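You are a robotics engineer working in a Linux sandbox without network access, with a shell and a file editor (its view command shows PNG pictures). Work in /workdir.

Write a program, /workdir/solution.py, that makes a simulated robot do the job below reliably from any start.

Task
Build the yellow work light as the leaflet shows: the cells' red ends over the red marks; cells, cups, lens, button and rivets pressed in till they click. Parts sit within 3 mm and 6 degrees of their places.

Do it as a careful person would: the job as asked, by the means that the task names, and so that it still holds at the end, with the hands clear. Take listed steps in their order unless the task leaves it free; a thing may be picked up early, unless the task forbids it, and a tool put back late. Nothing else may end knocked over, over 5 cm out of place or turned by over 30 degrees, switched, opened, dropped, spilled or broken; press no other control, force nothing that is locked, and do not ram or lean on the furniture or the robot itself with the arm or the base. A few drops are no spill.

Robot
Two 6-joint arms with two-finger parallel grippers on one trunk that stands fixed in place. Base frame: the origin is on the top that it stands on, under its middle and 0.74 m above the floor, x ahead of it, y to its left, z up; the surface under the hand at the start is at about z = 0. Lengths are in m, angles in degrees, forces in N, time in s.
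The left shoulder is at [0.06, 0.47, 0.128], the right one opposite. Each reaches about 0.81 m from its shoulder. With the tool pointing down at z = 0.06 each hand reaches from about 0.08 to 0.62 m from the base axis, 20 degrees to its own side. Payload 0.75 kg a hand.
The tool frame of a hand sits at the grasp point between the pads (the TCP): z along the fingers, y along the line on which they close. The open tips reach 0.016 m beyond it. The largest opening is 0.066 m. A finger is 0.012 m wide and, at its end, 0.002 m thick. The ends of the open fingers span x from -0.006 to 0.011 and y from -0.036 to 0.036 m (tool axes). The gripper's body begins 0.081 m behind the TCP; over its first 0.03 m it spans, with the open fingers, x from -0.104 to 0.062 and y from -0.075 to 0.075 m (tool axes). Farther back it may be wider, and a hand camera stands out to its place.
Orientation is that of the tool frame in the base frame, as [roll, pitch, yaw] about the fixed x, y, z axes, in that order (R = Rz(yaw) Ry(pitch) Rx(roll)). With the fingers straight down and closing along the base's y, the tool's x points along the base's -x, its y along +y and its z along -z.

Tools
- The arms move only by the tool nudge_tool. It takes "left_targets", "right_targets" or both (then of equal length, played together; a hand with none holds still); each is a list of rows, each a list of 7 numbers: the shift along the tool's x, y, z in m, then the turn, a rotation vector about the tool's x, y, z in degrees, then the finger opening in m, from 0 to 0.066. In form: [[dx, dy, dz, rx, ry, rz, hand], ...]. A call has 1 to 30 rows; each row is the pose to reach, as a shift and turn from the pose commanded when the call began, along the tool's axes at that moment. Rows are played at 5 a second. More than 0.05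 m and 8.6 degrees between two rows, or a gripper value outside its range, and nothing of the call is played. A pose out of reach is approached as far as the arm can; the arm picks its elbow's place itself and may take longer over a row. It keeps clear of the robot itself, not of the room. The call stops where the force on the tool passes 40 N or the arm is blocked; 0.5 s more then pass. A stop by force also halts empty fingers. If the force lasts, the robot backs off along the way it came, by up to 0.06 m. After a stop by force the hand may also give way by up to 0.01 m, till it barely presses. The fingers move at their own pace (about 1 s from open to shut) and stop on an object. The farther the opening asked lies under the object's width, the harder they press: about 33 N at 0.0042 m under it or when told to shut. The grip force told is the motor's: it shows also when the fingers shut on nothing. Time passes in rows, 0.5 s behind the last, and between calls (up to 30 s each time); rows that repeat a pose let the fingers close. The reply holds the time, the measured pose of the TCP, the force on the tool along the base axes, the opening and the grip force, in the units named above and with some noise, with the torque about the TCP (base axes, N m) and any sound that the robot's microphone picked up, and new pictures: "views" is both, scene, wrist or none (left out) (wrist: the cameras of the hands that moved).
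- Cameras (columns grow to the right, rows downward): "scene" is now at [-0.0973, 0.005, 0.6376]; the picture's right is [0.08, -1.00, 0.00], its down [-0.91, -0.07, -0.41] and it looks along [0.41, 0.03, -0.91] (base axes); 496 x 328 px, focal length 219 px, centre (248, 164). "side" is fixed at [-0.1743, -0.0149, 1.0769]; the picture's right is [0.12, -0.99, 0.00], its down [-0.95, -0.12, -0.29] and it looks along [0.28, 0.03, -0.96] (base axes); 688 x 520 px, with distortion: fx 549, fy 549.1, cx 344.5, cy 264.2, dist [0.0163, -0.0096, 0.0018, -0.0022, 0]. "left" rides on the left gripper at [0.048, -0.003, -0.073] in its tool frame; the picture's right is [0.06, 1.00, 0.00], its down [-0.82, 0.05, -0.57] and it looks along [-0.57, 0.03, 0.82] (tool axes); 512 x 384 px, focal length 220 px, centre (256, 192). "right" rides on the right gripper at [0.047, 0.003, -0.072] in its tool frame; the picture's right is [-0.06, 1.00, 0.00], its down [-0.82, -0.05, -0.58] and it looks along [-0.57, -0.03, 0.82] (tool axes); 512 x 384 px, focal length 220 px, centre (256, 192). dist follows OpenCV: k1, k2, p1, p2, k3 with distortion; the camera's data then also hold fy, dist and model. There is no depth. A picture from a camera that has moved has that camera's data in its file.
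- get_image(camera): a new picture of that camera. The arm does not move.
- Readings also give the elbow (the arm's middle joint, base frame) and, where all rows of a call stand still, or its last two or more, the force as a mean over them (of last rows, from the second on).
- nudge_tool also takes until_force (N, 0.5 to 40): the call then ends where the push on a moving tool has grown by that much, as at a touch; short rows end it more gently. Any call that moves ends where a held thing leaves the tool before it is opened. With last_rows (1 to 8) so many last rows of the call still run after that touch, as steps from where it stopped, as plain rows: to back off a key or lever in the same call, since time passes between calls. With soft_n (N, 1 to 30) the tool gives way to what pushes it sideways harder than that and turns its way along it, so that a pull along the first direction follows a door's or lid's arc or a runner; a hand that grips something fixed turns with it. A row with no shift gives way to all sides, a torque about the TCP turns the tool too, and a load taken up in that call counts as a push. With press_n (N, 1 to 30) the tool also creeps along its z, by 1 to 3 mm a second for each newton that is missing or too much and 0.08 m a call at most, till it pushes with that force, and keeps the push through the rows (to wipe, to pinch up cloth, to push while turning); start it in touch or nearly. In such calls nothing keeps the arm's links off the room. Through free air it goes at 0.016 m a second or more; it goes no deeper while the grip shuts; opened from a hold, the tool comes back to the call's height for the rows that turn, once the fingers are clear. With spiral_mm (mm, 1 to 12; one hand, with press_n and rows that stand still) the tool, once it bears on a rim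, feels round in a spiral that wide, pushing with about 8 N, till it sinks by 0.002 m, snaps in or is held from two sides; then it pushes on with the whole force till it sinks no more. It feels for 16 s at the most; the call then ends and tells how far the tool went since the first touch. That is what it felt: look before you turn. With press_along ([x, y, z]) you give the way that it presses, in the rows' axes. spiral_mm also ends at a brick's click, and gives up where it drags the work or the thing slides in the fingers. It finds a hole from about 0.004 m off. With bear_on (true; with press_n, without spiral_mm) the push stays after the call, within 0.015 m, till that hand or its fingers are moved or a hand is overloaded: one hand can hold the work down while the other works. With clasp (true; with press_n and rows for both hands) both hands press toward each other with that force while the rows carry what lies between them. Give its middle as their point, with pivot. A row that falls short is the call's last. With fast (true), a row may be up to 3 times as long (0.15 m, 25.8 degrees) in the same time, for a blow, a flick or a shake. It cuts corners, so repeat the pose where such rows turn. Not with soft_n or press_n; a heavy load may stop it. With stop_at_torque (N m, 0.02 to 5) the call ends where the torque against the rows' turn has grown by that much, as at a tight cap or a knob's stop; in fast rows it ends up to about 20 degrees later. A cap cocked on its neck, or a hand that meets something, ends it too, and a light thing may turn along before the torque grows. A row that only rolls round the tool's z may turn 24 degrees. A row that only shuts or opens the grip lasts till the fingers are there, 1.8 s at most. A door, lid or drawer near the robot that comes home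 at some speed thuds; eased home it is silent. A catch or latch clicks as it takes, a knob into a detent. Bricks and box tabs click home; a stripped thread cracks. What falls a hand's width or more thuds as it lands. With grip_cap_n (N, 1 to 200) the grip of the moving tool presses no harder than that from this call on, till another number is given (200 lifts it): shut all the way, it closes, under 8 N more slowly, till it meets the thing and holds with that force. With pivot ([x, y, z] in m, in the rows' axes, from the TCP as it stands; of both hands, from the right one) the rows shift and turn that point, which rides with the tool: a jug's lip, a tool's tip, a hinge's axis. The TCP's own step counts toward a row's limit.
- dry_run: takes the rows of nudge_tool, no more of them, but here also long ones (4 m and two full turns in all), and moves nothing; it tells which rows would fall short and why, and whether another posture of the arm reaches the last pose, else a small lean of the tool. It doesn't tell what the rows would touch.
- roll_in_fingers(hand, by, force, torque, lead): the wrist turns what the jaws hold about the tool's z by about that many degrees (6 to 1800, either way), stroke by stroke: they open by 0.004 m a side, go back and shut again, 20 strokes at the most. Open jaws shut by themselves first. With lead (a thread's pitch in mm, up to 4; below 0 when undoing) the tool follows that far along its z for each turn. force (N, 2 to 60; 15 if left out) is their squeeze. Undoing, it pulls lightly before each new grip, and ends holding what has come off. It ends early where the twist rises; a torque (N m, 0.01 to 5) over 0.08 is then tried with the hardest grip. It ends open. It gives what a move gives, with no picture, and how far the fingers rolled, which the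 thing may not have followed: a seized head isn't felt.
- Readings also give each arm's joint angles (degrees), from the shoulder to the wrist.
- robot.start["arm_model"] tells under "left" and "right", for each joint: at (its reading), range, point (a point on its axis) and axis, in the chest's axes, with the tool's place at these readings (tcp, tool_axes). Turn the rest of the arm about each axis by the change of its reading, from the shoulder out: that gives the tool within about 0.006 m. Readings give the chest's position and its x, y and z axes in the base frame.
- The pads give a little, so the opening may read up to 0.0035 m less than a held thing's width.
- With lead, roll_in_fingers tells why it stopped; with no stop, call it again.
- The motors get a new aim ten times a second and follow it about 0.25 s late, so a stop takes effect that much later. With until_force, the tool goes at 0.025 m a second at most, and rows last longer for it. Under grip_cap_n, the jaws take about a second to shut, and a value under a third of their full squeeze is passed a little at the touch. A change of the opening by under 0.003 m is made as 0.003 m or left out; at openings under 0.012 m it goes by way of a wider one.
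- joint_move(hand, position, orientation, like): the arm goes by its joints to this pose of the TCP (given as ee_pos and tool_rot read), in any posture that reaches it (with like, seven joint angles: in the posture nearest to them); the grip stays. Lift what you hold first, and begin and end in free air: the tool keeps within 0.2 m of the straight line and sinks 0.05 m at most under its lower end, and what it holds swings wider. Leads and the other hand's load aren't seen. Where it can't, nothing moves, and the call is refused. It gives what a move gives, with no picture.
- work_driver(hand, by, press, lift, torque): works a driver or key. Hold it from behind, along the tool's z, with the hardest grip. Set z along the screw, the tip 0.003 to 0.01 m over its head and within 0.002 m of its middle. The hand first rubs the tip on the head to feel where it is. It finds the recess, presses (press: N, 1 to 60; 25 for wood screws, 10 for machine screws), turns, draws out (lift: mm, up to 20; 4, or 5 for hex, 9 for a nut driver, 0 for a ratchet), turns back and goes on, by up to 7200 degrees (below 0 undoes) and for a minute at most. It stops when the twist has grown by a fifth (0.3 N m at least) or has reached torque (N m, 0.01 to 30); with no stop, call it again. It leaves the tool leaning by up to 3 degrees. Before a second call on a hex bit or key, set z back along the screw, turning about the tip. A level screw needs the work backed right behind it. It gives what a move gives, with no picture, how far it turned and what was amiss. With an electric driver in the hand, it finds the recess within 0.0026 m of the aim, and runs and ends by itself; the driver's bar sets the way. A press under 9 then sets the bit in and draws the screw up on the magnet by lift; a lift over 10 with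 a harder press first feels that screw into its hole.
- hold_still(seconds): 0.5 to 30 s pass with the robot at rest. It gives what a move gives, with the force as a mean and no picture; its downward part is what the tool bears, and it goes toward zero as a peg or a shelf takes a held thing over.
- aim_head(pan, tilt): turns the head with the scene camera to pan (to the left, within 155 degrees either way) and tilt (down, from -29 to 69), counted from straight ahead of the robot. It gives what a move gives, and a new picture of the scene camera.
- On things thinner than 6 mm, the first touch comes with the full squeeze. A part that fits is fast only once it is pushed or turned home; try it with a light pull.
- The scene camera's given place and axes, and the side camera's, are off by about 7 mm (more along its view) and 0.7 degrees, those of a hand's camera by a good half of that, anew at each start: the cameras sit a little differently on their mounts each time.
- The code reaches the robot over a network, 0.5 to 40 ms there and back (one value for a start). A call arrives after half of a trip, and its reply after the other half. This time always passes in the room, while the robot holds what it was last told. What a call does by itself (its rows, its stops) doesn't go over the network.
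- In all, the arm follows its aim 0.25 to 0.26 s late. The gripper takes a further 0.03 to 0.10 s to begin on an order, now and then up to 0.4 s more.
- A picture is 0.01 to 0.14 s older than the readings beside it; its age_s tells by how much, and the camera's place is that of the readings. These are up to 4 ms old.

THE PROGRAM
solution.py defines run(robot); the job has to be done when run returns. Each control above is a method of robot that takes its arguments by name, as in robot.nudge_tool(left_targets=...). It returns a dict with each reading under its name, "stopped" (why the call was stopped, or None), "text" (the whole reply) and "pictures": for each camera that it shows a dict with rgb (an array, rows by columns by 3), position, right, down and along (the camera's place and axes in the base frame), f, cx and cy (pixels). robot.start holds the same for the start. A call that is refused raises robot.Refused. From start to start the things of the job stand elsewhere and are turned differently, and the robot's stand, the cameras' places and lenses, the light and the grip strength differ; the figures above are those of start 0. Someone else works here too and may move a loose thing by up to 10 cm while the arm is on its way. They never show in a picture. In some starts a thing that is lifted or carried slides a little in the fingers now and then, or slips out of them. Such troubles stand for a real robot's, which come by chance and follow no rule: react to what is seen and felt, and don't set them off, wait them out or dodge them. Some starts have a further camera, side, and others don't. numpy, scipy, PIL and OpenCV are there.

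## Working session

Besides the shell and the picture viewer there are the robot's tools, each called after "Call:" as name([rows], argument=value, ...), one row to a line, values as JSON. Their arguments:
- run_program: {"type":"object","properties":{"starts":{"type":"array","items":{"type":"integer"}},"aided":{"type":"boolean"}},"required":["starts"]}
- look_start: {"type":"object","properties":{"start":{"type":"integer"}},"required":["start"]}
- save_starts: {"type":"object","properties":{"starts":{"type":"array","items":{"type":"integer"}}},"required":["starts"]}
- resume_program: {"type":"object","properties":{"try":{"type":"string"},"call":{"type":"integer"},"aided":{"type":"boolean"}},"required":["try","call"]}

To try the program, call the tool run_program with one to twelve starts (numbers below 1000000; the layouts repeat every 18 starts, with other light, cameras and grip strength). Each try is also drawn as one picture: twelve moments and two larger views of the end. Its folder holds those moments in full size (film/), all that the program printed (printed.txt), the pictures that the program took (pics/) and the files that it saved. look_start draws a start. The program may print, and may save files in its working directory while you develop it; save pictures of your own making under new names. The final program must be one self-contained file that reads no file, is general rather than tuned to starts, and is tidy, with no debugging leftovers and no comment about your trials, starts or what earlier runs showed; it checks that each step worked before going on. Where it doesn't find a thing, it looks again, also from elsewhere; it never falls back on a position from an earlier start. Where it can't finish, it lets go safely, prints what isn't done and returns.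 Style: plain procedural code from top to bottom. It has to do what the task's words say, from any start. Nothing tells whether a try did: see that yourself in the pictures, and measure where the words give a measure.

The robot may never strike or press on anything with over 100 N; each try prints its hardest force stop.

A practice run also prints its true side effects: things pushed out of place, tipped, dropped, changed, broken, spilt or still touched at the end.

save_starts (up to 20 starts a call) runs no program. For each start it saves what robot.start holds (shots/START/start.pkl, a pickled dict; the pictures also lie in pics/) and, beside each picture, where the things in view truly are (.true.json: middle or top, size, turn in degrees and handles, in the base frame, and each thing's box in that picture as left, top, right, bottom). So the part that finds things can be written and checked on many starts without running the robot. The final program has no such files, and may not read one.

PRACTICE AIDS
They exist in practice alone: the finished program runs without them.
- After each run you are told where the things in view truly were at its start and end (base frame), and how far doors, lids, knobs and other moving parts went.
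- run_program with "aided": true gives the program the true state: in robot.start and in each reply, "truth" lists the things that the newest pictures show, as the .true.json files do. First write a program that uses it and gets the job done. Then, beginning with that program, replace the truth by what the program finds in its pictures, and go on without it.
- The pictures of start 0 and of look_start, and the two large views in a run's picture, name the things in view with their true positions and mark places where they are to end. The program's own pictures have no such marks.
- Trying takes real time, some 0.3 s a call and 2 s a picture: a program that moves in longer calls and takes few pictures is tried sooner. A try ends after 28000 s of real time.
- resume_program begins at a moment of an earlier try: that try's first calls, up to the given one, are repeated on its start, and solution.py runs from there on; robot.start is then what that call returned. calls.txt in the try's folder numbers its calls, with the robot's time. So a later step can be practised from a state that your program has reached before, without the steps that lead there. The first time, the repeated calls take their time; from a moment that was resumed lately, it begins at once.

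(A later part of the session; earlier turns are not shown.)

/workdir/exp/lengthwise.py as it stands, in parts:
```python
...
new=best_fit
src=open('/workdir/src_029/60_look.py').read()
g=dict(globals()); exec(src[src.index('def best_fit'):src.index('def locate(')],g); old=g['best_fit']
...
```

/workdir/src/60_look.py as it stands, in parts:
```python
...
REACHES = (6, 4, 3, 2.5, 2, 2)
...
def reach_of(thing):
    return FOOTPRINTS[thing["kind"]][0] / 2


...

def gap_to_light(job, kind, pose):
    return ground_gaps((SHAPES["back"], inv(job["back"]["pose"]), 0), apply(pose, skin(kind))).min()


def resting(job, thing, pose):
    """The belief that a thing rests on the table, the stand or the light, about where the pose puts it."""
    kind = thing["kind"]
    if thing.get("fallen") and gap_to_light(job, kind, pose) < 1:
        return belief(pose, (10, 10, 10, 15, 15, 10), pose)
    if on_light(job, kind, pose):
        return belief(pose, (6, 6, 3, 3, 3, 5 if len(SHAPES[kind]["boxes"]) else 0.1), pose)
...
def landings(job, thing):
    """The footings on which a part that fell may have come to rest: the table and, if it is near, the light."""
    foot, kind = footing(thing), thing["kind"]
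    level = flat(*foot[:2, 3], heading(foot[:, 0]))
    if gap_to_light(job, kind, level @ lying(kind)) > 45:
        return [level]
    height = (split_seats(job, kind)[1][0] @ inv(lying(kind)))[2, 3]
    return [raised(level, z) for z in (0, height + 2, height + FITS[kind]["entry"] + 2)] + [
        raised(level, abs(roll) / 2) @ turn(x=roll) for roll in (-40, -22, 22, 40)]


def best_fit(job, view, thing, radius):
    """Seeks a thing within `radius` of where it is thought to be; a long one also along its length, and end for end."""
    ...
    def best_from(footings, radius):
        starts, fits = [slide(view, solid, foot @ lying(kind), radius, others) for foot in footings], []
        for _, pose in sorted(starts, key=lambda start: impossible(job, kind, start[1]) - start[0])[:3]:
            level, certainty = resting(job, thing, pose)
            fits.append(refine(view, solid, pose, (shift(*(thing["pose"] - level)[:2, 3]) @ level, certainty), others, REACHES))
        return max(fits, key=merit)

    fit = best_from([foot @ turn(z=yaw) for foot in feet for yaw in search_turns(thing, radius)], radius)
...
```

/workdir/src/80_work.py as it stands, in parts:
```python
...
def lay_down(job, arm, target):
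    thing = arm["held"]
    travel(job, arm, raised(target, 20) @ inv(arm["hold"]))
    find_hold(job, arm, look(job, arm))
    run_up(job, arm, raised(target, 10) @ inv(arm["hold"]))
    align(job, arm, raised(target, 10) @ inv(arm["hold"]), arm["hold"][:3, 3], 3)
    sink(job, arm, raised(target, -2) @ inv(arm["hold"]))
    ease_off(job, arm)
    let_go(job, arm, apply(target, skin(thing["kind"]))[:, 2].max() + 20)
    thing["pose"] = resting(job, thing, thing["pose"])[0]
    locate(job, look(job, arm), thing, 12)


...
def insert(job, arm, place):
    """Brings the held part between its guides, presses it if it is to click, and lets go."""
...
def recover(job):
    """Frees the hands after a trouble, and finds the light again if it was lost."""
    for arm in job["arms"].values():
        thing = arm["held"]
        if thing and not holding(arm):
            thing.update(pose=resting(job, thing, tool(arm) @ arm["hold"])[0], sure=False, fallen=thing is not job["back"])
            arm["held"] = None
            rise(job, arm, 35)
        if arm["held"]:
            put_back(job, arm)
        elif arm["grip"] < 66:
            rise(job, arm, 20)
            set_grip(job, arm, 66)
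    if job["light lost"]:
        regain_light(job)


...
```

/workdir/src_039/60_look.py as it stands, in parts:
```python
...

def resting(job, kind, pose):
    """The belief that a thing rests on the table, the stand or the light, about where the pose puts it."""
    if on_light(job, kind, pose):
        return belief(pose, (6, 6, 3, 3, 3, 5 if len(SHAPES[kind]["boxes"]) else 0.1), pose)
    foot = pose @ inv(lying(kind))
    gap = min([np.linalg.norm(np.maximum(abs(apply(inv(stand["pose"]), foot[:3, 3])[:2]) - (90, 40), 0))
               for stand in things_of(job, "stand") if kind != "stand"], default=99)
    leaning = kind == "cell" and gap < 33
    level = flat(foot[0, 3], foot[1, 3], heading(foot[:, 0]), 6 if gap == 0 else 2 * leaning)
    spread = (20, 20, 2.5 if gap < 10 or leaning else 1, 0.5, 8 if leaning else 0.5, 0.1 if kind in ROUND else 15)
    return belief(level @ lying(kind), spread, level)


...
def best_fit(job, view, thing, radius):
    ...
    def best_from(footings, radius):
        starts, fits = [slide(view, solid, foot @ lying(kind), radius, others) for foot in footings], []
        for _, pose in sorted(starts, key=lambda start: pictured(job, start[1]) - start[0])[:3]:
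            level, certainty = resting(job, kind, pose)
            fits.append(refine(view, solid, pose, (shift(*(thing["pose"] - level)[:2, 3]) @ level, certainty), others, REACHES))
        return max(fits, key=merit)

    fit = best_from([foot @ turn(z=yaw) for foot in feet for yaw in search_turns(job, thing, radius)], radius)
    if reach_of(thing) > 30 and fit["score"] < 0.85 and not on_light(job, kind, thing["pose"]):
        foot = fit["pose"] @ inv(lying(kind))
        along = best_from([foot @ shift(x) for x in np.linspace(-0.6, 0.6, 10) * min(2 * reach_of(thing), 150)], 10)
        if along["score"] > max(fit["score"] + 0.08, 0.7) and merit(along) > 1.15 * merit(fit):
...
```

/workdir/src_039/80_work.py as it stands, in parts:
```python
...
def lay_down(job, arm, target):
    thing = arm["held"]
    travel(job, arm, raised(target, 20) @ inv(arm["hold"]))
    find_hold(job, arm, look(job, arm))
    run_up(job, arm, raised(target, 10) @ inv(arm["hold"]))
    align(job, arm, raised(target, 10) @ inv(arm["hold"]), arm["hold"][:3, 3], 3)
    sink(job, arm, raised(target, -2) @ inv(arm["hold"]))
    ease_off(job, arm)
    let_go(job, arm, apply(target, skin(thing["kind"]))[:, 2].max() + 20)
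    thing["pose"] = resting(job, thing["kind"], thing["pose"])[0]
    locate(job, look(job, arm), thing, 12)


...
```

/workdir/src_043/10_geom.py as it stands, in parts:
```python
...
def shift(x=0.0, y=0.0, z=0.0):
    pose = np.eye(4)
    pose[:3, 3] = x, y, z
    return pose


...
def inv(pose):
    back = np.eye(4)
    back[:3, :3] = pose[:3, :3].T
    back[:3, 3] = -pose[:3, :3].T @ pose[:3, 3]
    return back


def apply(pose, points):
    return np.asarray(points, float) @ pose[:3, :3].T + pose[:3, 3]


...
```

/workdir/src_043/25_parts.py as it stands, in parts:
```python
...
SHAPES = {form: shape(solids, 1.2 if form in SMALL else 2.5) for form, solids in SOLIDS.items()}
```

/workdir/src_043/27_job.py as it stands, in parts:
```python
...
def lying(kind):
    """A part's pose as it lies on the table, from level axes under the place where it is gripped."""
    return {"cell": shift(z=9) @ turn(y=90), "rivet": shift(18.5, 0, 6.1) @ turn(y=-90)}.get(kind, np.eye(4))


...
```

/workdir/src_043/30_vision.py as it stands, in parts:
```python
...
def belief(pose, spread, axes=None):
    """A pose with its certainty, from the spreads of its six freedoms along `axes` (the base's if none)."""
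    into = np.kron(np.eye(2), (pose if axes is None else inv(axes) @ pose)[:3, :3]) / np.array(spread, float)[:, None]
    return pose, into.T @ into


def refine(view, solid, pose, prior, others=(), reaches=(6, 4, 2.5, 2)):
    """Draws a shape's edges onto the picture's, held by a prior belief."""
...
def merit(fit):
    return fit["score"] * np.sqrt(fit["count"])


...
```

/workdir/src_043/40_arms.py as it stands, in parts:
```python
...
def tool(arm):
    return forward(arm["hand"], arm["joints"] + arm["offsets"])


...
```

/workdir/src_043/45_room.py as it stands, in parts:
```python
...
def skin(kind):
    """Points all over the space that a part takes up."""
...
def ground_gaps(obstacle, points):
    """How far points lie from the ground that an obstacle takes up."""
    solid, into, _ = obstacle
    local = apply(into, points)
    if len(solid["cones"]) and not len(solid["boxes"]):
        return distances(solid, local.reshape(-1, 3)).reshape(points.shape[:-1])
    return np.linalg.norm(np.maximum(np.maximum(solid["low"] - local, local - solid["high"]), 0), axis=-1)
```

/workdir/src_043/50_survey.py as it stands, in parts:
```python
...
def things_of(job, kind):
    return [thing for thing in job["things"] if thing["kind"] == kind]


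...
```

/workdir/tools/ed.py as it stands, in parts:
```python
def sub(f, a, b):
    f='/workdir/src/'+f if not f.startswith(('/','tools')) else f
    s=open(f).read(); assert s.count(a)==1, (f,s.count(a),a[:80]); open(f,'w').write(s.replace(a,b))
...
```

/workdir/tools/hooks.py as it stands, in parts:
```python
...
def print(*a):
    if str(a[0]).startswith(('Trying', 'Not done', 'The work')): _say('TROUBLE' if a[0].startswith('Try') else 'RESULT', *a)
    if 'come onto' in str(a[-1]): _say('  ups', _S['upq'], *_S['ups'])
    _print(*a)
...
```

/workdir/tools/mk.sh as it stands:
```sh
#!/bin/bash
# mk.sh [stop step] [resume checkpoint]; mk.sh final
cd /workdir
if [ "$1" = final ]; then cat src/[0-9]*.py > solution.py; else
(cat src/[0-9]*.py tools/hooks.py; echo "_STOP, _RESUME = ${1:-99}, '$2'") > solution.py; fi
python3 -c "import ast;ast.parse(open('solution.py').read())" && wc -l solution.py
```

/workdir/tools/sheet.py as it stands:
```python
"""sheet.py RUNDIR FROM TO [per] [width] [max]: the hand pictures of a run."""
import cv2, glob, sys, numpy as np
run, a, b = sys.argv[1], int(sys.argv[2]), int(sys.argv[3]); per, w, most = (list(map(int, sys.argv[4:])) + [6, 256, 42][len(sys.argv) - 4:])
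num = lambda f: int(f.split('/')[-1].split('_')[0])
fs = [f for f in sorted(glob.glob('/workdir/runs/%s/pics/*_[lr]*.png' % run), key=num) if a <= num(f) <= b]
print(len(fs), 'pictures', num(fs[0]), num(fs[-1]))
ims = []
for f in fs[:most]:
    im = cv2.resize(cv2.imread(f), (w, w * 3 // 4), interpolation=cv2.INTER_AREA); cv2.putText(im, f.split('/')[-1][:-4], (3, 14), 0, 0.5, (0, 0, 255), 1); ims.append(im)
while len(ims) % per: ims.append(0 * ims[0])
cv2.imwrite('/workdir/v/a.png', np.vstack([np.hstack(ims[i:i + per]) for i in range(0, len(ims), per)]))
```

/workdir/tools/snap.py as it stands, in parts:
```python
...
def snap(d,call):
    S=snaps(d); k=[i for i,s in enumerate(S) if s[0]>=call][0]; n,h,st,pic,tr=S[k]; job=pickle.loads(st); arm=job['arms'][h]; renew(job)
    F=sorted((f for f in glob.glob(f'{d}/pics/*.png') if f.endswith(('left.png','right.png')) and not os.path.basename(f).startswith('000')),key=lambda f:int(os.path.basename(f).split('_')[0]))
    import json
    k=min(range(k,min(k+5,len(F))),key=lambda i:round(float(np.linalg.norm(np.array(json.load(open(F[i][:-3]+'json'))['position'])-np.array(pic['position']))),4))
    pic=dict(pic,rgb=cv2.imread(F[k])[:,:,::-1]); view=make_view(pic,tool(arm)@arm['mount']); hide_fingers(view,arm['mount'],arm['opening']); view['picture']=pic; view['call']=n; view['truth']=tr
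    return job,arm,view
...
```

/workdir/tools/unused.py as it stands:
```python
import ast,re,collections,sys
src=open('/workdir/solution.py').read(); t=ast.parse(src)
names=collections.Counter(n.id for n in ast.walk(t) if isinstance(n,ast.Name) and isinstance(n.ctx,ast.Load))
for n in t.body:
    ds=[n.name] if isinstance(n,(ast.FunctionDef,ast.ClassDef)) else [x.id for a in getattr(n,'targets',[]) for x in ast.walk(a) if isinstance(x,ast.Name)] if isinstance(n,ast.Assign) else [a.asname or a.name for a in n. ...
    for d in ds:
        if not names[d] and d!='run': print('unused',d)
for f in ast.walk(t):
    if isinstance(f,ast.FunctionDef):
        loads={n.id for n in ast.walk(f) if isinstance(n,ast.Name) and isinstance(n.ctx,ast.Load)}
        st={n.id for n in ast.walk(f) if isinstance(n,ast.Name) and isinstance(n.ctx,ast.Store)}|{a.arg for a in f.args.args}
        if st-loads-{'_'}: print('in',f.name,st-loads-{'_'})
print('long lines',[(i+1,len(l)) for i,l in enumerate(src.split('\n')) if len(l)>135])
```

View /workdir/v/a.png

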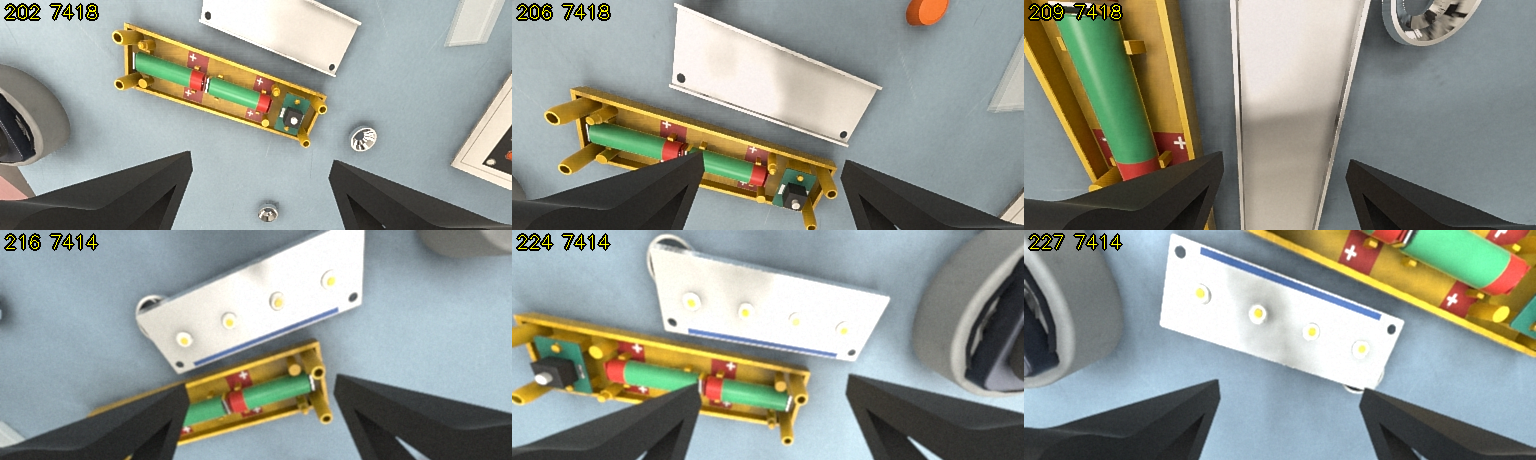

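```bash
cd /workdir && python3 - <<'EOF'
exec(open('/workdir/tools/ed.py').read())
sub('60_look.py', '''def gap_to_light(job, kind, pose):
    return ground_gaps((SHAPES["back"], inv(job["back"]["pose"]), 0), apply(pose, skin(kind))).min()


def resting(job, thing, pose):
    """The belief that a thing rests on the table, the stand or the light, about where the pose puts it."""
    kind = thing["kind"]
    if thing.get("fallen") and gap_to_light(job, kind, pose) < 1:
        return belief(pose, (10, 10, 10, 15, 15, 10), pose)
''', '''def resting(job, kind, pose):
    """The belief that a thing rests on the table, the stand or the light, about where the pose puts it."""
''')
sub('60_look.py', '''    """The footings on which a part that fell may have come to rest: the table and, if it is near, the light."""''',
 '''    """The footings on which a part that fell may have come to rest: on the table and, if that is near, on or against the light."""''')
sub('60_look.py', '''    if gap_to_light(job, kind, level @ lying(kind)) > 45:
''', '''    if ground_gaps((SHAPES["back"], inv(job["back"]["pose"]), 0), apply(level @ lying(kind), skin(kind))).min() > 45:
''')
sub('60_look.py', '''            level, certainty = resting(job, thing, pose)
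            fits.append(refine(view, solid, pose, (shift(*(thing["pose"] - level)[:2, 3]) @ level, certainty), others, REACHES))
        return max(fits, key=merit)
''', '''            level, certainty = resting(job, kind, pose)
            prior = shift(*(thing["pose"] - level)[:2, 3]) @ level, certainty
            fits.append((1.15, refine(view, solid, pose, prior, others, REACHES)))
            if thing.get("fallen") and reach_of(thing) > 30:
                askew = belief(pose, (10, 10, 10, 15, 15, 10), pose)
                fits.append((1, refine(view, solid, pose, askew, others, (9, 7) + REACHES)))
        return max(fits, key=lambda pair: pair[0] * merit(pair[1]))[1]
''')
sub('80_work.py', 'resting(job, thing, thing["pose"])[0]', 'resting(job, thing["kind"], thing["pose"])[0]')
sub('80_work.py', '''            thing.update(pose=resting(job, thing, tool(arm) @ arm["hold"])[0], sure=False, fallen=thing is not job["back"])
''', '''            pose = resting(job, thing["kind"], tool(arm) @ arm["hold"])[0]
            thing.update(pose=pose, sure=False, fallen=thing is not job["back"])
''')
EOF
cat > exp/drops.py <<'EOF'
import sys, re; sys.path.insert(0, '/workdir/tools')
from snap import *
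np.set_printoptions(precision=0)
def _p(T): return np.r_[T[2, 3], Rotation.from_matrix(T[:3, :3]).as_euler('xyz', degrees=True)[:2]]
for d in sorted(glob.glob('/workdir/runs/04[123]_start*')):
    for part in open(d + '/trace.txt').read().split(' DROP ')[1:]:
        kind = part.split()[0]
        if kind == 'stayed': continue
        seen, pose, out = set(), None, []
        for l in part.split('\n'):
            m = re.match(r'\s*(\d+)\s+\d+\s+fit %s r(\d+) s(\S+)' % kind, l)
            if not m or m[1] in seen: continue
            seen.add(m[1]); r = int(m[2])
            if r > 50 or len(out) > 3: break
            job, arm, view = snap(d, int(m[1])); t = things_of(job, kind)[0]; t['fallen'] = True
            if pose is not None: t.update(pose=pose, sure=True)
            f = best_fit(job, view, t, r)
            if f['score'] > 0.48: pose = f['pose']
            if r == 9 or not out: out.append('r%d %s>%.2f %s' % (r, m[3], f['score'], _p(f['pose'])))
            if r == 9: break
        print(d[-4:], kind, ' | '.join(out))
EOF
python3 exp/drops.py
```

```text
7400 strip r28 0.96>0.96 [19. -1. -0.] | r9 0.90>0.90 [18. -0. -0.]
7400 front r28 0.82>0.82 [13. -0.  0.] | r9 0.79>0.79 [13. -0. -0.]
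7400 lens r28 0.92>0.92 [47.  1. -1.] | r9 0.73>0.73 [45. -0. -3.]
7401 strip r28 0.49>0.96 [ 10. -25.  -1.] | r9 0.41>0.93 [ 11. -25.  -1.]
7402 strip r28 0.96>0.96 [-1.  0.  0.] | r9 0.92>0.92 [-1.  0.  0.]
7402 front r28 0.85>0.85 [-1.  0. -0.] | r9 0.76>0.76 [-2.  0. -0.]
7402 lens r28 0.96>0.96 [46. -2.  1.] | r9 0.94>0.94 [46. -1.  1.]
7403 strip r28 0.97>0.97 [18. -1. -0.] | r9 0.87>0.87 [18.  0.  0.]
7403 front r28 0.70>0.70 [13. -0. -0.] | r9 0.80>0.80 [12. -0.  0.]
7403 lens r28 0.84>0.86 [ 2.  0. -0.] | r9 0.90>0.84 [-0.  0.  0.]
7404 strip r28 0.17>0.14 [ 0. -0.  0.]
7405 strip r28 0.17>0.28 [ 14. -26.  -8.]
7405 front r28 0.82>0.82 [13.  0. -0.] | r9 0.78>0.78 [13.  0.  0.]
7405 lens r28 0.92>0.92 [46. -1. -1.] | r9 0.95>0.95 [46. -0. -0.]
7406 strip r28 0.95>0.95 [19.  1.  0.] | r9 0.87>0.87 [18.  0.  0.]
7406 front r28 0.70>0.70 [12.  0. -0.] | r9 0.77>0.77 [13.  0. -0.]
7406 lens r28 0.98>0.98 [45.  1. -0.] | r9 0.94>0.94 [46. -0. -1.]
7407 strip r28 0.98>0.98 [19.  0.  0.] | r9 0.89>0.89 [18. -0. -0.]
7407 front r28 0.85>0.85 [-1.  0.  0.] | r9 0.79>0.79 [-1. -0. -0.]
7407 lens r28 0.97>0.97 [46.  2.  0.] | r9 0.94>0.94 [46.  0.  1.]
7408 strip r28 0.97>0.97 [12. 13.  7.] | r9 0.95>0.95 [13. 13.  6.]
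7408 front r28 0.28>0.27 [47. -1. -9.]
7409 lens r28 0.07>0.10 [50.  0.  0.]
7410 strip r28 0.91>0.91 [ 14. -40.  -0.] | r9 0.84>0.84 [ 15. -40.   0.]
7410 front r28 0.75>0.75 [ 26. -20.  10.] | r9 0.86>0.86 [ 26. -20.  10.]
7410 lens r28 0.10>0.04 [20. 40.  3.]
7411 front r28 0.28>0.27 [ 6. 24.  1.]
7412 strip r28 0.51>0.81 [ 14. -40.  -0.] | r9 0.84>0.84 [ 16. -40.  -1.]
7413 front r28 0.22>0.23 [ 25. -47.  -1.]
7414 strip r28 0.63>0.91 [  8. -14.  -2.] | r9 0.37>0.93 [  8. -15.  -2.]
7415 strip r28 0.97>0.97 [-0.  0. -0.] | r9 0.93>0.93 [-0. -0.  0.]
7417 strip r28 0.91>0.91 [-0.  0. -0.] | r9 0.91>0.91 [-0. -0.  0.]
7417 front r28 0.79>0.79 [12. -0. -0.] | r9 0.77>0.77 [13. -0.  0.]
7417 lens r28 0.96>0.96 [46. -2. -0.] | r9 0.95>0.95 [46. -2.  0.]
7418 strip r28 0.23>0.29 [-7. 15. -3.] | r9 0.48>0.48 [ 2. -0. -0.]
7419 strip r28 0.97>0.97 [-0.  0.  0.] | r9 0.89>0.89 [-0.  0.  0.]
7419 front r28 0.74>0.75 [13. -0.  0.] | r9 0.77>0.77 [12.  0. -0.]
7419 lens r28 0.79>0.91 [ 5. 24. -0.] | r9 0.79>0.82 [ 6. 15.  0.]
```

```bash
cd /workdir && tools/mk.sh final && python3 tools/unused.py; awk 'length > 135' solution.py | wc -l; grep -n -E "truth|pickle|open\(|_say" solution.py; rm -rf src_044; cp -r src src_044; md5sum solution.py
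```

```text
2125 solution.py
long lines []
0
7253118c2380d9ea896d0adb59feceee  solution.py
```

Call:
run_program(starts=[9204,9205,9206,9207,9208,9209,9210,9211,9212,9213,9214,9215])

```text
start 9204: the program ran to its end; ended at 1086 s after 619 calls; force stops 0; side effects: none; picture: runs/044_start9204/film.png
truly, at the start (base frame, m): work light back middle [0.309, 0.009, 0.022], turned -50.0 degrees; switch board middle [0.474, 0.373, 0.012], turned 173.0 degrees; lamp strip middle [0.289, -0.254, 0.006], turned 149.0 degrees; work light front middle [0.485, -0.17, 0.017], turned 94.0 degrees; lithium cell middle [0.248, 0.436, 0.009], turned 168.0 degrees; lithium cell middle [0.136, 0.139, 0.009], turned 26.0 degrees; beam cup middle [0.392, -0.162, 0.008], turned -89.0 degrees; beam cup middle [0.134, -0.027, 0.008], turned 122.0 degrees; beam cup middle [0.401, -0.242, 0.008], turned -171.0 degrees; beam cup middle [0.449, -0.348, 0.008], turned 142.0 degrees; bar lens middle [0.473, 0.037, 0.006], turned 69.0 degrees; rubber button middle [0.289, 0.516, 0.009], turned 12.0 degrees; push rivet middle [0.448, 0.261, 0.006], turned 45.0 degrees; push rivet middle [0.49, 0.26, 0.006], turned 21.0 degrees; push rivet middle [0.459, 0.188, 0.006], turned 98.0 degrees; push rivet middle [0.328, 0.32, 0.012], turned 121.0 degrees
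truly, at the end (base frame, m): work light back middle [0.237, 0.038, 0.022], turned 165.0 degrees; switch board middle [0.165, 0.057, 0.034], turned -14.0 degrees; lamp strip middle [0.253, 0.034, 0.025], turned 165.0 degrees; work light front middle [0.237, 0.038, 0.031], turned 166.0 degrees; lithium cell middle [0.294, 0.023, 0.013], turned 166.0 degrees; lithium cell middle [0.223, 0.042, 0.013], turned 165.0 degrees; beam cup middle [0.204, 0.047, 0.036], turned 30.0 degrees; beam cup middle [0.237, 0.038, 0.036], turned 166.0 degrees; beam cup middle [0.302, 0.021, 0.036], turned 144.0 degrees; beam cup middle [0.27, 0.03, 0.036], turned 53.0 degrees; bar lens middle [0.253, 0.034, 0.051], turned -14.0 degrees; rubber button middle [0.165, 0.057, 0.049], turned 162.0 degrees; push rivet middle [0.325, -0.004, 0.046], turned 40.0 degrees; push rivet middle [0.149, 0.081, 0.046], turned 102.0 degrees; push rivet middle [0.139, 0.044, 0.046], turned 143.0 degrees; push rivet middle [0.334, 0.033, 0.046], turned 27.0 degrees
Trying again: the cup has moved
The work light is built.

start 9205: the program ran to its end; ended at 1141 s after 792 calls; force stops 0; side effects: none; picture: runs/044_start9205/film.png
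truly, at the start (base frame, m): work light back middle [0.271, 0.1, 0.022], turned -79.0 degrees; switch board middle [0.214, 0.513, 0.012], turned -101.0 degrees; lamp strip middle [0.193, -0.239, 0.006], turned 79.0 degrees; work light front middle [0.337, -0.293, 0.017], turned -95.0 degrees; lithium cell middle [0.363, 0.368, 0.009], turned -86.0 degrees; lithium cell middle [0.123, 0.084, 0.009], turned 57.0 degrees; beam cup middle [0.143, -0.076, 0.008], turned 143.0 degrees; beam cup middle [0.18, 0.048, 0.008], turned 86.0 degrees; beam cup middle [0.193, 0.098, 0.008], turned 91.0 degrees; beam cup middle [0.241, -0.046, 0.008], turned -95.0 degrees; bar lens middle [0.434, 0.161, 0.006], turned 76.0 degrees; rubber button middle [0.052, 0.285, 0.009], turned -69.0 degrees; push rivet middle [0.317, 0.242, 0.006], turned 23.0 degrees; push rivet middle [0.218, 0.397, 0.012], turned -3.0 degrees; push rivet middle [0.123, 0.023, 0.006], turned 157.0 degrees; push rivet middle [0.413, 0.265, 0.006], turned 64.0 degrees
truly, at the end (base frame, m): work light back middle [0.273, 0.098, 0.022], turned -79.0 degrees; switch board middle [0.287, 0.026, 0.034], turned -79.0 degrees; lamp strip middle [0.269, 0.115, 0.025], turned -79.0 degrees; work light front middle [0.273, 0.098, 0.031], turned -79.0 degrees; lithium cell middle [0.261, 0.156, 0.013], turned -79.0 degrees; lithium cell middle [0.275, 0.084, 0.014], turned -79.0 degrees; beam cup middle [0.266, 0.131, 0.036], turned -55.0 degrees; beam cup middle [0.272, 0.098, 0.036], turned 97.0 degrees; beam cup middle [0.259, 0.165, 0.036], turned -109.0 degrees; beam cup middle [0.279, 0.065, 0.036], turned -99.0 degrees; bar lens middle [0.269, 0.114, 0.051], turned 101.0 degrees; rubber button middle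 [0.287, 0.026, 0.049], turned -60.0 degrees; push rivet middle [0.272, 0.196, 0.046], turned 101.0 degrees; push rivet middle [0.235, 0.188, 0.046], turned 104.0 degrees; push rivet middle [0.31, 0.007, 0.046], turned 56.0 degrees; push rivet middle [0.273, 0.0, 0.046], turned -169.0 degrees
The work light is built.

start 9206: the program ran to its end; ended at 1237 s after 810 calls; force stops 0; side effects: none; picture: runs/044_start9206/film.png
truly, at the start (base frame, m): work light back middle [0.336, -0.081, 0.022], turned -104.0 degrees; switch board middle [0.436, -0.148, 0.012], turned -9.0 degrees; lamp strip middle [0.318, -0.482, 0.006], turned -7.0 degrees; work light front middle [0.494, -0.32, 0.017], turned -85.0 degrees; lithium cell middle [0.425, 0.046, 0.009], turned 74.0 degrees; lithium cell middle [0.41, 0.189, 0.009], turned -106.0 degrees; beam cup middle [0.485, 0.003, 0.008], turned -22.0 degrees; beam cup middle [0.119, -0.19, 0.008], turned -67.0 degrees; beam cup middle [0.291, -0.312, 0.008], turned 47.0 degrees; beam cup middle [0.215, -0.204, 0.008], turned -113.0 degrees; bar lens middle [0.506, -0.123, 0.006], turned 95.0 degrees; rubber button middle [0.221, 0.365, 0.009], turned 136.0 degrees; push rivet middle [0.178, 0.252, 0.006], turned 168.0 degrees; push rivet middle [0.246, -0.123, 0.006], turned 135.0 degrees; push rivet middle [0.212, -0.011, 0.006], turned 151.0 degrees; push rivet middle [0.136, 0.229, 0.006], turned 52.0 degrees
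truly, at the end (base frame, m): work light back middle [0.25, -0.039, 0.022], turned 13.0 degrees; lamp strip middle [0.234, -0.043, 0.025], turned 13.0 degrees; work light front middle [0.25, -0.039, 0.031], turned 13.0 degrees; lithium cell middle [0.264, -0.036, 0.014], turned 13.0 degrees; lithium cell middle [0.192, -0.052, 0.013], turned 13.0 degrees; beam cup middle [0.283, -0.031, 0.036], turned -41.0 degrees; beam cup middle [0.217, -0.047, 0.036], turned 35.0 degrees; beam cup middle [0.184, -0.054, 0.036], turned -150.0 degrees; beam cup middle [0.25, -0.039, 0.036], turned -132.0 degrees; bar lens middle [0.234, -0.042, 0.051], turned -167.0 degrees; rubber button middle [0.322, -0.022, 0.049], turned 178.0 degrees; push rivet middle [0.152, -0.042, 0.046], turned -120.0 degrees; push rivet middle [0.339, 0.001, 0.046], turned 158.0 degrees; push rivet middle [0.161, -0.079, 0.046], turned -105.0 degrees; push rivet middle [0.348, -0.036, 0.046], turned 44.0 degrees; key torch middle [0.284, -0.79, 0.011], turned 71.0 degrees
Trying again: the rivet is not in the fingers
The work light is built.

start 9207: the program ran to its end; ended at 525 s after 250 calls; force stops 0; side effects: none; picture: runs/044_start9207/film.png
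truly, at the start (base frame, m): work light back middle [0.186, -0.089, 0.022], turned -84.0 degrees; switch board middle [0.022, 0.125, 0.012], turned 158.0 degrees; lamp strip middle [0.121, -0.301, 0.006], turned -152.0 degrees; work light front middle [0.316, -0.476, 0.017], turned 143.0 degrees; lithium cell middle [0.352, 0.326, 0.009], turned 54.0 degrees; lithium cell middle [0.06, 0.221, 0.009], turned 139.0 degrees; beam cup middle [0.335, -0.043, 0.008], turned -149.0 degrees; beam cup middle [0.295, -0.16, 0.008], turned -145.0 degrees; beam cup middle [0.064, -0.188, 0.008], turned 73.0 degrees; beam cup middle [0.491, -0.34, 0.008], turned -77.0 degrees; bar lens middle [0.39, 0.084, 0.006], turned -81.0 degrees; rubber button middle [0.283, -0.085, 0.009], turned 137.0 degrees; push rivet middle [0.252, 0.017, 0.006], turned 47.0 degrees; push rivet middle [0.352, -0.128, 0.006], turned 130.0 degrees; push rivet middle [0.101, -0.034, 0.006], turned 10.0 degrees; push rivet middle [0.281, 0.058, 0.006], turned 21.0 degrees
truly, at the end (base frame, m): work light back middle [0.186, -0.099, 0.022], turned -85.0 degrees; switch board middle [0.19, -0.192, 0.029], turned 96.0 degrees; lamp strip middle [0.121, -0.301, 0.006], turned -152.0 degrees; work light front middle [0.316, -0.476, 0.017], turned 143.0 degrees; lithium cell middle [0.188, -0.113, 0.013], turned -85.0 degrees; lithium cell middle [0.181, -0.04, 0.013], turned -84.0 degrees; beam cup middle [0.335, -0.043, 0.008], turned -149.0 degrees; beam cup middle [0.295, -0.16, 0.008], turned -145.0 degrees; beam cup middle [0.064, -0.188, 0.008], turned 73.0 degrees; beam cup middle [0.491, -0.34, 0.008], turned -77.0 degrees; bar lens middle [0.39, 0.084, 0.006], turned -81.0 degrees; rubber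 button middle [0.283, -0.085, 0.009], turned 137.0 degrees; push rivet middle [0.252, 0.017, 0.006], turned 47.0 degrees; push rivet middle [0.352, -0.128, 0.006], turned 130.0 degrees; push rivet middle [0.101, -0.034, 0.006], turned 10.0 degrees; push rivet middle [0.281, 0.058, 0.006], turned 21.0 degrees
Trying again: the arm does not come onto its pose
Trying again: no clear way
Trying again: no clear way
Trying again: no clear way
Trying again: no clear way
Trying again: no clear way
Trying again: no clear way
Trying again: no clear way
Trying again: no clear way
Trying again: no clear way
Trying again: no clear way
Trying again: no clear way
Trying again: no clear way
Trying again: no clear way
Trying again: no clear way
Trying again: no clear way
Trying again: no clear way
Trying again: no clear way
Not done: switch, strip, cup, cup, cup, cup, front, lens, button, rivet, rivet, rivet, rivet

start 9208: the program ran to its end; ended at 1157 s after 657 calls; force stops 0; side effects: none; picture: runs/044_start9208/film.png
truly, at the start (base frame, m): work light back middle [0.335, -0.045, 0.022], turned -93.0 degrees; switch board middle [0.464, 0.26, 0.012], turned -71.0 degrees; lamp strip middle [0.268, -0.268, 0.006], turned -167.0 degrees; work light front middle [0.442, -0.385, 0.017], turned 80.0 degrees; lithium cell middle [0.154, 0.342, 0.009], turned 174.0 degrees; lithium cell middle [0.199, -0.001, 0.009], turned -108.0 degrees; beam cup middle [0.265, -0.13, 0.008], turned -53.0 degrees; beam cup middle [0.402, -0.175, 0.008], turned 106.0 degrees; beam cup middle [0.562, -0.34, 0.008], turned -62.0 degrees; beam cup middle [0.312, -0.394, 0.008], turned -140.0 degrees; bar lens middle [0.407, 0.089, 0.006], turned 85.0 degrees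; rubber button middle [0.373, 0.191, 0.009], turned -77.0 degrees; push rivet middle [0.157, 0.062, 0.006], turned -137.0 degrees; push rivet middle [0.178, 0.16, 0.006], turned 166.0 degrees; push rivet middle [0.302, -0.189, 0.006], turned -135.0 degrees; push rivet middle [0.188, -0.173, 0.006], turned 143.0 degrees
truly, at the end (base frame, m): work light back middle [0.236, -0.036, 0.022], turned 14.0 degrees; switch board middle [0.309, -0.018, 0.034], turned 14.0 degrees; lamp strip middle [0.22, -0.04, 0.025], turned 14.0 degrees; work light front middle [0.236, -0.036, 0.031], turned 14.0 degrees; lithium cell middle [0.25, -0.032, 0.013], turned 15.0 degrees; lithium cell middle [0.179, -0.05, 0.013], turned 14.0 degrees; beam cup middle [0.203, -0.044, 0.036], turned 66.0 degrees; beam cup middle [0.236, -0.036, 0.036], turned 106.0 degrees; beam cup middle [0.269, -0.028, 0.036], turned -47.0 degrees; beam cup middle [0.17, -0.053, 0.036], turned 39.0 degrees; bar lens middle [0.22, -0.04, 0.051], turned 14.0 degrees; rubber button middle [0.309, -0.018, 0.049], turned -18.0 degrees; push rivet middle [0.325, 0.006, 0.046], turned 163.0 degrees; push rivet middle [0.139, -0.041, 0.046], turned -122.0 degrees; push rivet middle [0.334, -0.03, 0.046], turned -44.0 degrees; push rivet middle [0.148, -0.078, 0.046], turned -72.0 degrees
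The work light is built.

start 9209: the program ran to its end; ended at 1218 s after 716 calls; force stops 0; side effects: none; picture: runs/044_start9209/film.png
truly, at the start (base frame, m): work light back middle [0.338, -0.051, 0.022], turned -85.0 degrees; switch board middle [0.461, 0.311, 0.012], turned 123.0 degrees; lamp strip middle [0.186, -0.275, 0.006], turned 172.0 degrees; work light front middle [0.289, -0.452, 0.017], turned -143.0 degrees; lithium cell middle [0.401, 0.082, 0.009], turned 92.0 degrees; lithium cell middle [0.094, 0.266, 0.009], turned 34.0 degrees; beam cup middle [0.232, -0.004, 0.008], turned 4.0 degrees; beam cup middle [0.177, -0.031, 0.008], turned -150.0 degrees; beam cup middle [0.53, -0.405, 0.008], turned 71.0 degrees; beam cup middle [0.248, -0.151, 0.008], turned -26.0 degrees; bar lens middle [0.472, 0.067, 0.006], turned -87.0 degrees; rubber button middle [0.272, -0.036, 0.009], turned -96.0 degrees; push rivet middle [0.467, -0.093, 0.006], turned 72.0 degrees; push rivet middle [0.126, 0.033, 0.006], turned -105.0 degrees; push rivet middle [0.21, 0.102, 0.006], turned 142.0 degrees; push rivet middle [0.477, 0.2, 0.006], turned 55.0 degrees
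truly, at the end (base frame, m): work light back middle [0.233, 0.037, 0.022], turned -15.0 degrees; switch board middle [0.305, 0.018, 0.034], turned 167.0 degrees; lamp strip middle [0.217, 0.041, 0.025], turned -15.0 degrees; work light front middle [0.233, 0.037, 0.031], turned -15.0 degrees; lithium cell middle [0.247, 0.033, 0.013], turned -14.0 degrees; lithium cell middle [0.176, 0.052, 0.013], turned -15.0 degrees; beam cup middle [0.167, 0.054, 0.036], turned 93.0 degrees; beam cup middle [0.233, 0.037, 0.036], turned -119.0 degrees; beam cup middle [0.266, 0.028, 0.036], turned 72.0 degrees; beam cup middle [0.2, 0.045, 0.036], turned 64.0 degrees; bar lens middle [0.217, 0.041, 0.051], turned 165.0 degrees; rubber button middle [0.305, 0.018, 0.049], turned -33.0 degrees; push rivet middle [0.331, 0.031, 0.046], turned -38.0 degrees; push rivet middle [0.135, 0.043, 0.046], turned 149.0 degrees; push rivet middle [0.145, 0.079, 0.046], turned 120.0 degrees; push rivet middle [0.321, -0.006, 0.046], turned 45.0 degrees
The work light is built.

start 9210: the program ran to its end; ended at 1354 s after 740 calls; force stops 0; side effects: none; picture: runs/044_start9210/film.png
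truly, at the start (base frame, m): work light back middle [0.353, 0.195, 0.022], turned -97.0 degrees; switch board middle [0.423, 0.002, 0.012], turned -27.0 degrees; lamp strip middle [0.335, -0.019, 0.006], turned 86.0 degrees; work light front middle [0.43, -0.2, 0.017], turned -171.0 degrees; lithium cell middle [0.229, 0.545, 0.009], turned 158.0 degrees; lithium cell middle [0.474, 0.285, 0.009], turned 57.0 degrees; beam cup middle [0.176, 0.039, 0.008], turned -48.0 degrees; beam cup middle [0.449, 0.198, 0.008], turned 109.0 degrees; beam cup middle [0.485, -0.035, 0.008], turned 90.0 degrees; beam cup middle [0.257, -0.26, 0.008], turned -178.0 degrees; bar lens middle [0.272, 0.21, 0.006], turned 95.0 degrees; rubber button middle [0.368, 0.496, 0.009], turned 47.0 degrees; push rivet middle [0.424, 0.36, 0.006], turned -151.0 degrees; push rivet middle [0.504, 0.162, 0.006], turned 66.0 degrees; push rivet middle [0.24, 0.064, 0.006], turned 141.0 degrees; push rivet middle [0.465, 0.069, 0.006], turned 106.0 degrees
truly, at the end (base frame, m): work light back middle [0.242, -0.032, 0.022], turned 12.0 degrees; switch board middle [0.315, -0.016, 0.034], turned 12.0 degrees; lamp strip middle [0.226, -0.035, 0.025], turned 12.0 degrees; work light front middle [0.242, -0.032, 0.031], turned 12.0 degrees; lithium cell middle [0.184, -0.044, 0.013], turned 12.0 degrees; lithium cell middle [0.256, -0.029, 0.013], turned 12.0 degrees; beam cup middle [0.209, -0.039, 0.036], turned -124.0 degrees; beam cup middle [0.242, -0.032, 0.036], turned 124.0 degrees; beam cup middle [0.276, -0.025, 0.036], turned 73.0 degrees; beam cup middle [0.176, -0.046, 0.036], turned -30.0 degrees; bar lens middle [0.226, -0.035, 0.051], turned 12.0 degrees; rubber button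 middle [0.315, -0.016, 0.049], turned 60.0 degrees; push rivet middle [0.152, -0.07, 0.046], turned -166.0 degrees; push rivet middle [0.34, -0.03, 0.046], turned 48.0 degrees; push rivet middle [0.144, -0.033, 0.046], turned -121.0 degrees; push rivet middle [0.332, 0.007, 0.046], turned 57.0 degrees
Trying again: the rivet has moved
The work light is built.

start 9211: the program ran to its end; ended at 1139 s after 767 calls; force stops 0; side effects: none; picture: runs/044_start9211/film.png
truly, at the start (base frame, m): work light back middle [0.142, 0.129, 0.022], turned -106.0 degrees; switch board middle [-0.018, 0.191, 0.012], turned 32.0 degrees; lamp strip middle [0.186, -0.163, 0.006], turned -61.0 degrees; work light front middle [0.391, -0.254, 0.017], turned 40.0 degrees; lithium cell middle [0.36, 0.271, 0.009], turned 28.0 degrees; lithium cell middle [0.242, 0.332, 0.014], turned 149.0 degrees; beam cup middle [0.21, -0.393, 0.008], turned 160.0 degrees; beam cup middle [0.252, 0.166, 0.008], turned -151.0 degrees; beam cup middle [0.356, -0.072, 0.008], turned -80.0 degrees; beam cup middle [0.014, -0.088, 0.008], turned 72.0 degrees; bar lens middle [0.335, 0.037, 0.006], turned -155.0 degrees; rubber button middle [-0.018, 0.282, 0.009], turned 97.0 degrees; push rivet middle [0.47, 0.395, 0.006], turned -113.0 degrees; push rivet middle [0.421, 0.229, 0.006], turned 23.0 degrees; push rivet middle [0.345, 0.113, 0.006], turned -61.0 degrees; push rivet middle [0.33, 0.201, 0.006], turned 93.0 degrees
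truly, at the end (base frame, m): work light back middle [0.24, 0.036, 0.022], turned -15.0 degrees; switch board middle [0.312, 0.017, 0.034], turned 165.0 degrees; lamp strip middle [0.224, 0.041, 0.025], turned -15.0 degrees; work light front middle [0.241, 0.036, 0.031], turned -15.0 degrees; lithium cell middle [0.254, 0.033, 0.014], turned -15.0 degrees; lithium cell middle [0.184, 0.052, 0.013], turned -15.0 degrees; beam cup middle [0.175, 0.054, 0.036], turned -66.0 degrees; beam cup middle [0.207, 0.045, 0.036], turned 89.0 degrees; beam cup middle [0.273, 0.028, 0.036], turned -141.0 degrees; beam cup middle [0.24, 0.037, 0.036], turned -77.0 degrees; bar lens middle [0.225, 0.04, 0.051], turned -15.0 degrees; rubber button middle [0.312, 0.017, 0.049], turned -175.0 degrees; push rivet middle [0.153, 0.08, 0.046], turned 110.0 degrees; push rivet middle [0.328, -0.007, 0.046], turned -144.0 degrees; push rivet middle [0.338, 0.029, 0.046], turned 60.0 degrees; push rivet middle [0.143, 0.043, 0.046], turned 151.0 degrees
The work light is built.

start 9212: the program ran to its end; ended at 1163 s after 674 calls; force stops 0; side effects: none; picture: runs/044_start9212/film.png
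truly, at the start (base frame, m): work light back middle [0.18, 0.036, 0.022], turned 156.0 degrees; switch board middle [0.434, -0.072, 0.012], turned -84.0 degrees; lamp strip middle [0.067, -0.089, 0.006], turned -175.0 degrees; work light front middle [0.434, -0.365, 0.017], turned -1.0 degrees; lithium cell middle [0.218, 0.43, 0.009], turned -155.0 degrees; lithium cell middle [0.059, 0.191, 0.009], turned -63.0 degrees; beam cup middle [0.269, -0.31, 0.008], turned 106.0 degrees; beam cup middle [0.188, -0.111, 0.008], turned -28.0 degrees; beam cup middle [0.267, -0.228, 0.008], turned 152.0 degrees; beam cup middle [0.214, -0.351, 0.008], turned 17.0 degrees; bar lens middle [0.329, -0.146, 0.006], turned 179.0 degrees; rubber button middle [0.276, 0.157, 0.009], turned -123.0 degrees; push rivet middle [0.323, 0.136, 0.006], turned 13.0 degrees; push rivet middle [0.191, 0.224, 0.012], turned -94.0 degrees; push rivet middle [0.417, 0.05, 0.006], turned 28.0 degrees; push rivet middle [0.396, 0.265, 0.006], turned 124.0 degrees
truly, at the end (base frame, m): work light back middle [0.237, 0.03, 0.022], turned -16.0 degrees; switch board middle [0.309, 0.01, 0.034], turned 164.0 degrees; lamp strip middle [0.221, 0.035, 0.025], turned -16.0 degrees; work light front middle [0.237, 0.029, 0.031], turned -16.0 degrees; lithium cell middle [0.18, 0.046, 0.013], turned -16.0 degrees; lithium cell middle [0.251, 0.026, 0.013], turned -16.0 degrees; beam cup middle [0.204, 0.039, 0.036], turned -137.0 degrees; beam cup middle [0.27, 0.021, 0.036], turned -104.0 degrees; beam cup middle [0.237, 0.03, 0.036], turned 106.0 degrees; beam cup middle [0.172, 0.049, 0.036], turned 134.0 degrees; bar lens middle [0.221, 0.034, 0.051], turned -16.0 degrees; rubber button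 middle [0.309, 0.01, 0.049], turned -79.0 degrees; push rivet middle [0.324, -0.014, 0.046], turned 67.0 degrees; push rivet middle [0.139, 0.037, 0.046], turned 153.0 degrees; push rivet middle [0.335, 0.022, 0.046], turned 60.0 degrees; push rivet middle [0.15, 0.074, 0.046], turned 121.0 degrees
Trying again: the back has moved
The work light is built.

start 9213: the program ran to its end; ended at 1256 s after 779 calls; force stops 0; side effects: none; picture: runs/044_start9213/film.png
truly, at the start (base frame, m): work light back middle [0.272, 0.02, 0.022], turned 82.0 degrees; switch board middle [0.081, 0.051, 0.012], turned -157.0 degrees; lamp strip middle [0.111, -0.244, 0.006], turned 138.0 degrees; work light front middle [0.362, -0.214, 0.017], turned -77.0 degrees; lithium cell middle [0.32, 0.201, 0.009], turned -19.0 degrees; lithium cell middle [-0.034, 0.164, 0.009], turned 52.0 degrees; beam cup middle [0.15, -0.077, 0.008], turned 159.0 degrees; beam cup middle [0.275, -0.136, 0.008], turned -131.0 degrees; beam cup middle [0.146, -0.367, 0.008], turned 102.0 degrees; beam cup middle [0.408, -0.38, 0.008], turned 102.0 degrees; bar lens middle [0.372, -0.006, 0.006], turned -88.0 degrees; rubber button middle [0.329, 0.327, 0.009], turned -36.0 degrees; push rivet middle [0.38, 0.2, 0.006], turned 120.0 degrees; push rivet middle [0.175, 0.36, 0.006], turned -81.0 degrees; push rivet middle [0.189, 0.42, 0.006], turned 29.0 degrees; push rivet middle [0.161, 0.044, 0.006], turned 69.0 degrees
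truly, at the end (base frame, m): work light back middle [0.226, -0.018, 0.022], turned 30.0 degrees; switch board middle [0.289, 0.019, 0.034], turned -150.0 degrees; lamp strip middle [0.211, -0.026, 0.025], turned 30.0 degrees; work light front middle [0.225, -0.018, 0.031], turned 29.0 degrees; lithium cell middle [0.238, -0.011, 0.013], turned 30.0 degrees; lithium cell middle [0.174, -0.047, 0.013], turned 30.0 degrees; beam cup middle [0.167, -0.052, 0.036], turned -81.0 degrees; beam cup middle [0.255, -0.001, 0.036], turned -147.0 degrees; beam cup middle [0.196, -0.035, 0.036], turned -108.0 degrees; beam cup middle [0.226, -0.018, 0.036], turned 146.0 degrees; bar lens middle [0.211, -0.026, 0.051], turned -151.0 degrees; rubber button middle [0.289, 0.019, 0.049], turned 20.0 degrees; push rivet middle [0.319, 0.013, 0.046], turned 115.0 degrees; push rivet middle [0.133, -0.049, 0.046], turned -5.0 degrees; push rivet middle [0.152, -0.082, 0.046], turned -164.0 degrees; push rivet middle [0.3, 0.046, 0.046], turned 56.0 degrees
The work light is built.

start 9214: the program ran to its end; ended at 1270 s after 711 calls; force stops 0; side effects: none; picture: runs/044_start9214/film.png
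truly, at the start (base frame, m): work light back middle [0.286, 0.068, 0.022], turned 158.0 degrees; switch board middle [0.407, 0.203, 0.012], turned 20.0 degrees; lamp strip middle [0.132, -0.101, 0.006], turned 92.0 degrees; work light front middle [0.404, -0.327, 0.017], turned 76.0 degrees; lithium cell middle [0.228, 0.215, 0.015], turned 78.0 degrees; lithium cell middle [0.36, 0.424, 0.009], turned 177.0 degrees; beam cup middle [0.212, -0.035, 0.008], turned 56.0 degrees; beam cup middle [0.354, -0.478, 0.008], turned -22.0 degrees; beam cup middle [0.311, -0.119, 0.008], turned -45.0 degrees; beam cup middle [0.228, -0.249, 0.008], turned -176.0 degrees; bar lens middle [0.447, 0.001, 0.006], turned 78.0 degrees; rubber button middle [0.088, 0.235, 0.009], turned 151.0 degrees; push rivet middle [0.318, 0.258, 0.006], turned 37.0 degrees; push rivet middle [0.396, 0.316, 0.006], turned -19.0 degrees; push rivet middle [0.311, -0.037, 0.006], turned -123.0 degrees; push rivet middle [0.283, 0.375, 0.006], turned 71.0 degrees
truly, at the end (base frame, m): work light back middle [0.236, 0.032, 0.022], turned -16.0 degrees; switch board middle [0.307, 0.011, 0.034], turned 164.0 degrees; lamp strip middle [0.219, 0.036, 0.025], turned -16.0 degrees; work light front middle [0.236, 0.031, 0.031], turned -16.0 degrees; lithium cell middle [0.179, 0.048, 0.014], turned -16.0 degrees; lithium cell middle [0.249, 0.028, 0.014], turned -16.0 degrees; beam cup middle [0.269, 0.022, 0.036], turned 116.0 degrees; beam cup middle [0.203, 0.041, 0.036], turned 121.0 degrees; beam cup middle [0.236, 0.032, 0.036], turned -91.0 degrees; beam cup middle [0.17, 0.05, 0.036], turned -72.0 degrees; bar lens middle [0.219, 0.036, 0.051], turned 165.0 degrees; rubber button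 middle [0.307, 0.011, 0.049], turned -135.0 degrees; push rivet middle [0.323, -0.012, 0.046], turned 33.0 degrees; push rivet middle [0.333, 0.024, 0.046], turned 74.0 degrees; push rivet middle [0.138, 0.04, 0.046], turned -166.0 degrees; push rivet middle [0.148, 0.076, 0.046], turned 132.0 degrees
Trying again: stopped in row 7 (left hand): the held thing left the tool; the commanded pose is now the measured one
Trying again: the lens does not go in
The work light is built.

start 9215: the program ran to its end; ended at 1223 s after 719 calls; force stops 0; side effects: none; picture: runs/044_start9215/film.png
truly, at the start (base frame, m): work light back middle [0.279, -0.048, 0.022], turned 85.0 degrees; switch board middle [0.361, 0.227, 0.012], turned 62.0 degrees; lamp strip middle [0.114, -0.25, 0.006], turned 2.0 degrees; work light front middle [0.421, -0.332, 0.017], turned 3.0 degrees; lithium cell middle [0.071, 0.325, 0.009], turned 39.0 degrees; lithium cell middle [0.491, 0.302, 0.009], turned -162.0 degrees; beam cup middle [0.366, -0.23, 0.008], turned -142.0 degrees; beam cup middle [0.253, 0.111, 0.008], turned 29.0 degrees; beam cup middle [0.365, -0.018, 0.008], turned -176.0 degrees; beam cup middle [0.298, -0.204, 0.008], turned 1.0 degrees; bar lens middle [0.423, 0.105, 0.006], turned -68.0 degrees; rubber button middle [0.494, 0.252, 0.009], turned -136.0 degrees; push rivet middle [0.346, 0.101, 0.006], turned 20.0 degrees; push rivet middle [0.334, 0.324, 0.006], turned 91.0 degrees; push rivet middle [0.144, 0.077, 0.006], turned 43.0 degrees; push rivet middle [0.129, 0.178, 0.006], turned 125.0 degrees
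truly, at the end (base frame, m): work light back middle [0.214, -0.021, 0.022], turned -150.0 degrees; switch board middle [0.151, -0.059, 0.034], turned 30.0 degrees; lamp strip middle [0.228, -0.013, 0.025], turned -150.0 degrees; work light front middle [0.214, -0.021, 0.031], turned -150.0 degrees; lithium cell middle [0.202, -0.028, 0.013], turned -150.0 degrees; lithium cell middle [0.265, 0.008, 0.013], turned -150.0 degrees; beam cup middle [0.243, -0.004, 0.036], turned -141.0 degrees; beam cup middle [0.214, -0.021, 0.036], turned -30.0 degrees; beam cup middle [0.184, -0.038, 0.036], turned -26.0 degrees; beam cup middle [0.273, 0.013, 0.036], turned -13.0 degrees; bar lens middle [0.229, -0.013, 0.051], turned 30.0 degrees; rubber button middle [0.151, -0.059, 0.049], turned -30.0 degrees; push rivet middle [0.141, -0.086, 0.046], turned 165.0 degrees; push rivet middle [0.307, 0.01, 0.046], turned 20.0 degrees; push rivet middle [0.122, -0.053, 0.046], turned 59.0 degrees; push rivet middle [0.288, 0.043, 0.046], turned 1.0 degrees
Trying again: the cell has moved
Trying again: stopped in row 3 (left hand): the held thing left the tool; the commanded pose is now the measured one
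Trying again: stopped in row 4 (right hand): the held thing left the tool; the commanded pose is now the measured one
Trying again: stopped in row 16 (right hand): the held thing left the tool; the commanded pose is now the measured one
The work light is built.
```

```bash
cd /workdir; grep -n -v "nudge_tool" runs/044_start9207/calls.txt | tail -5 | cut -c1-160; sed -n '$p' runs/044_start9207/calls.txt | cut -c1-300; python3 tools/sheet.py 044_start9207 165 250 6 256 24
```

```text
239:239 494.4 s aim_head
240:240 497.4 s aim_head
241:241 500.8 s aim_head
242:242 504.4 s aim_head
243:243 508.1 s aim_head
250 525.4 s nudge_tool
19 pictures 167 250
```

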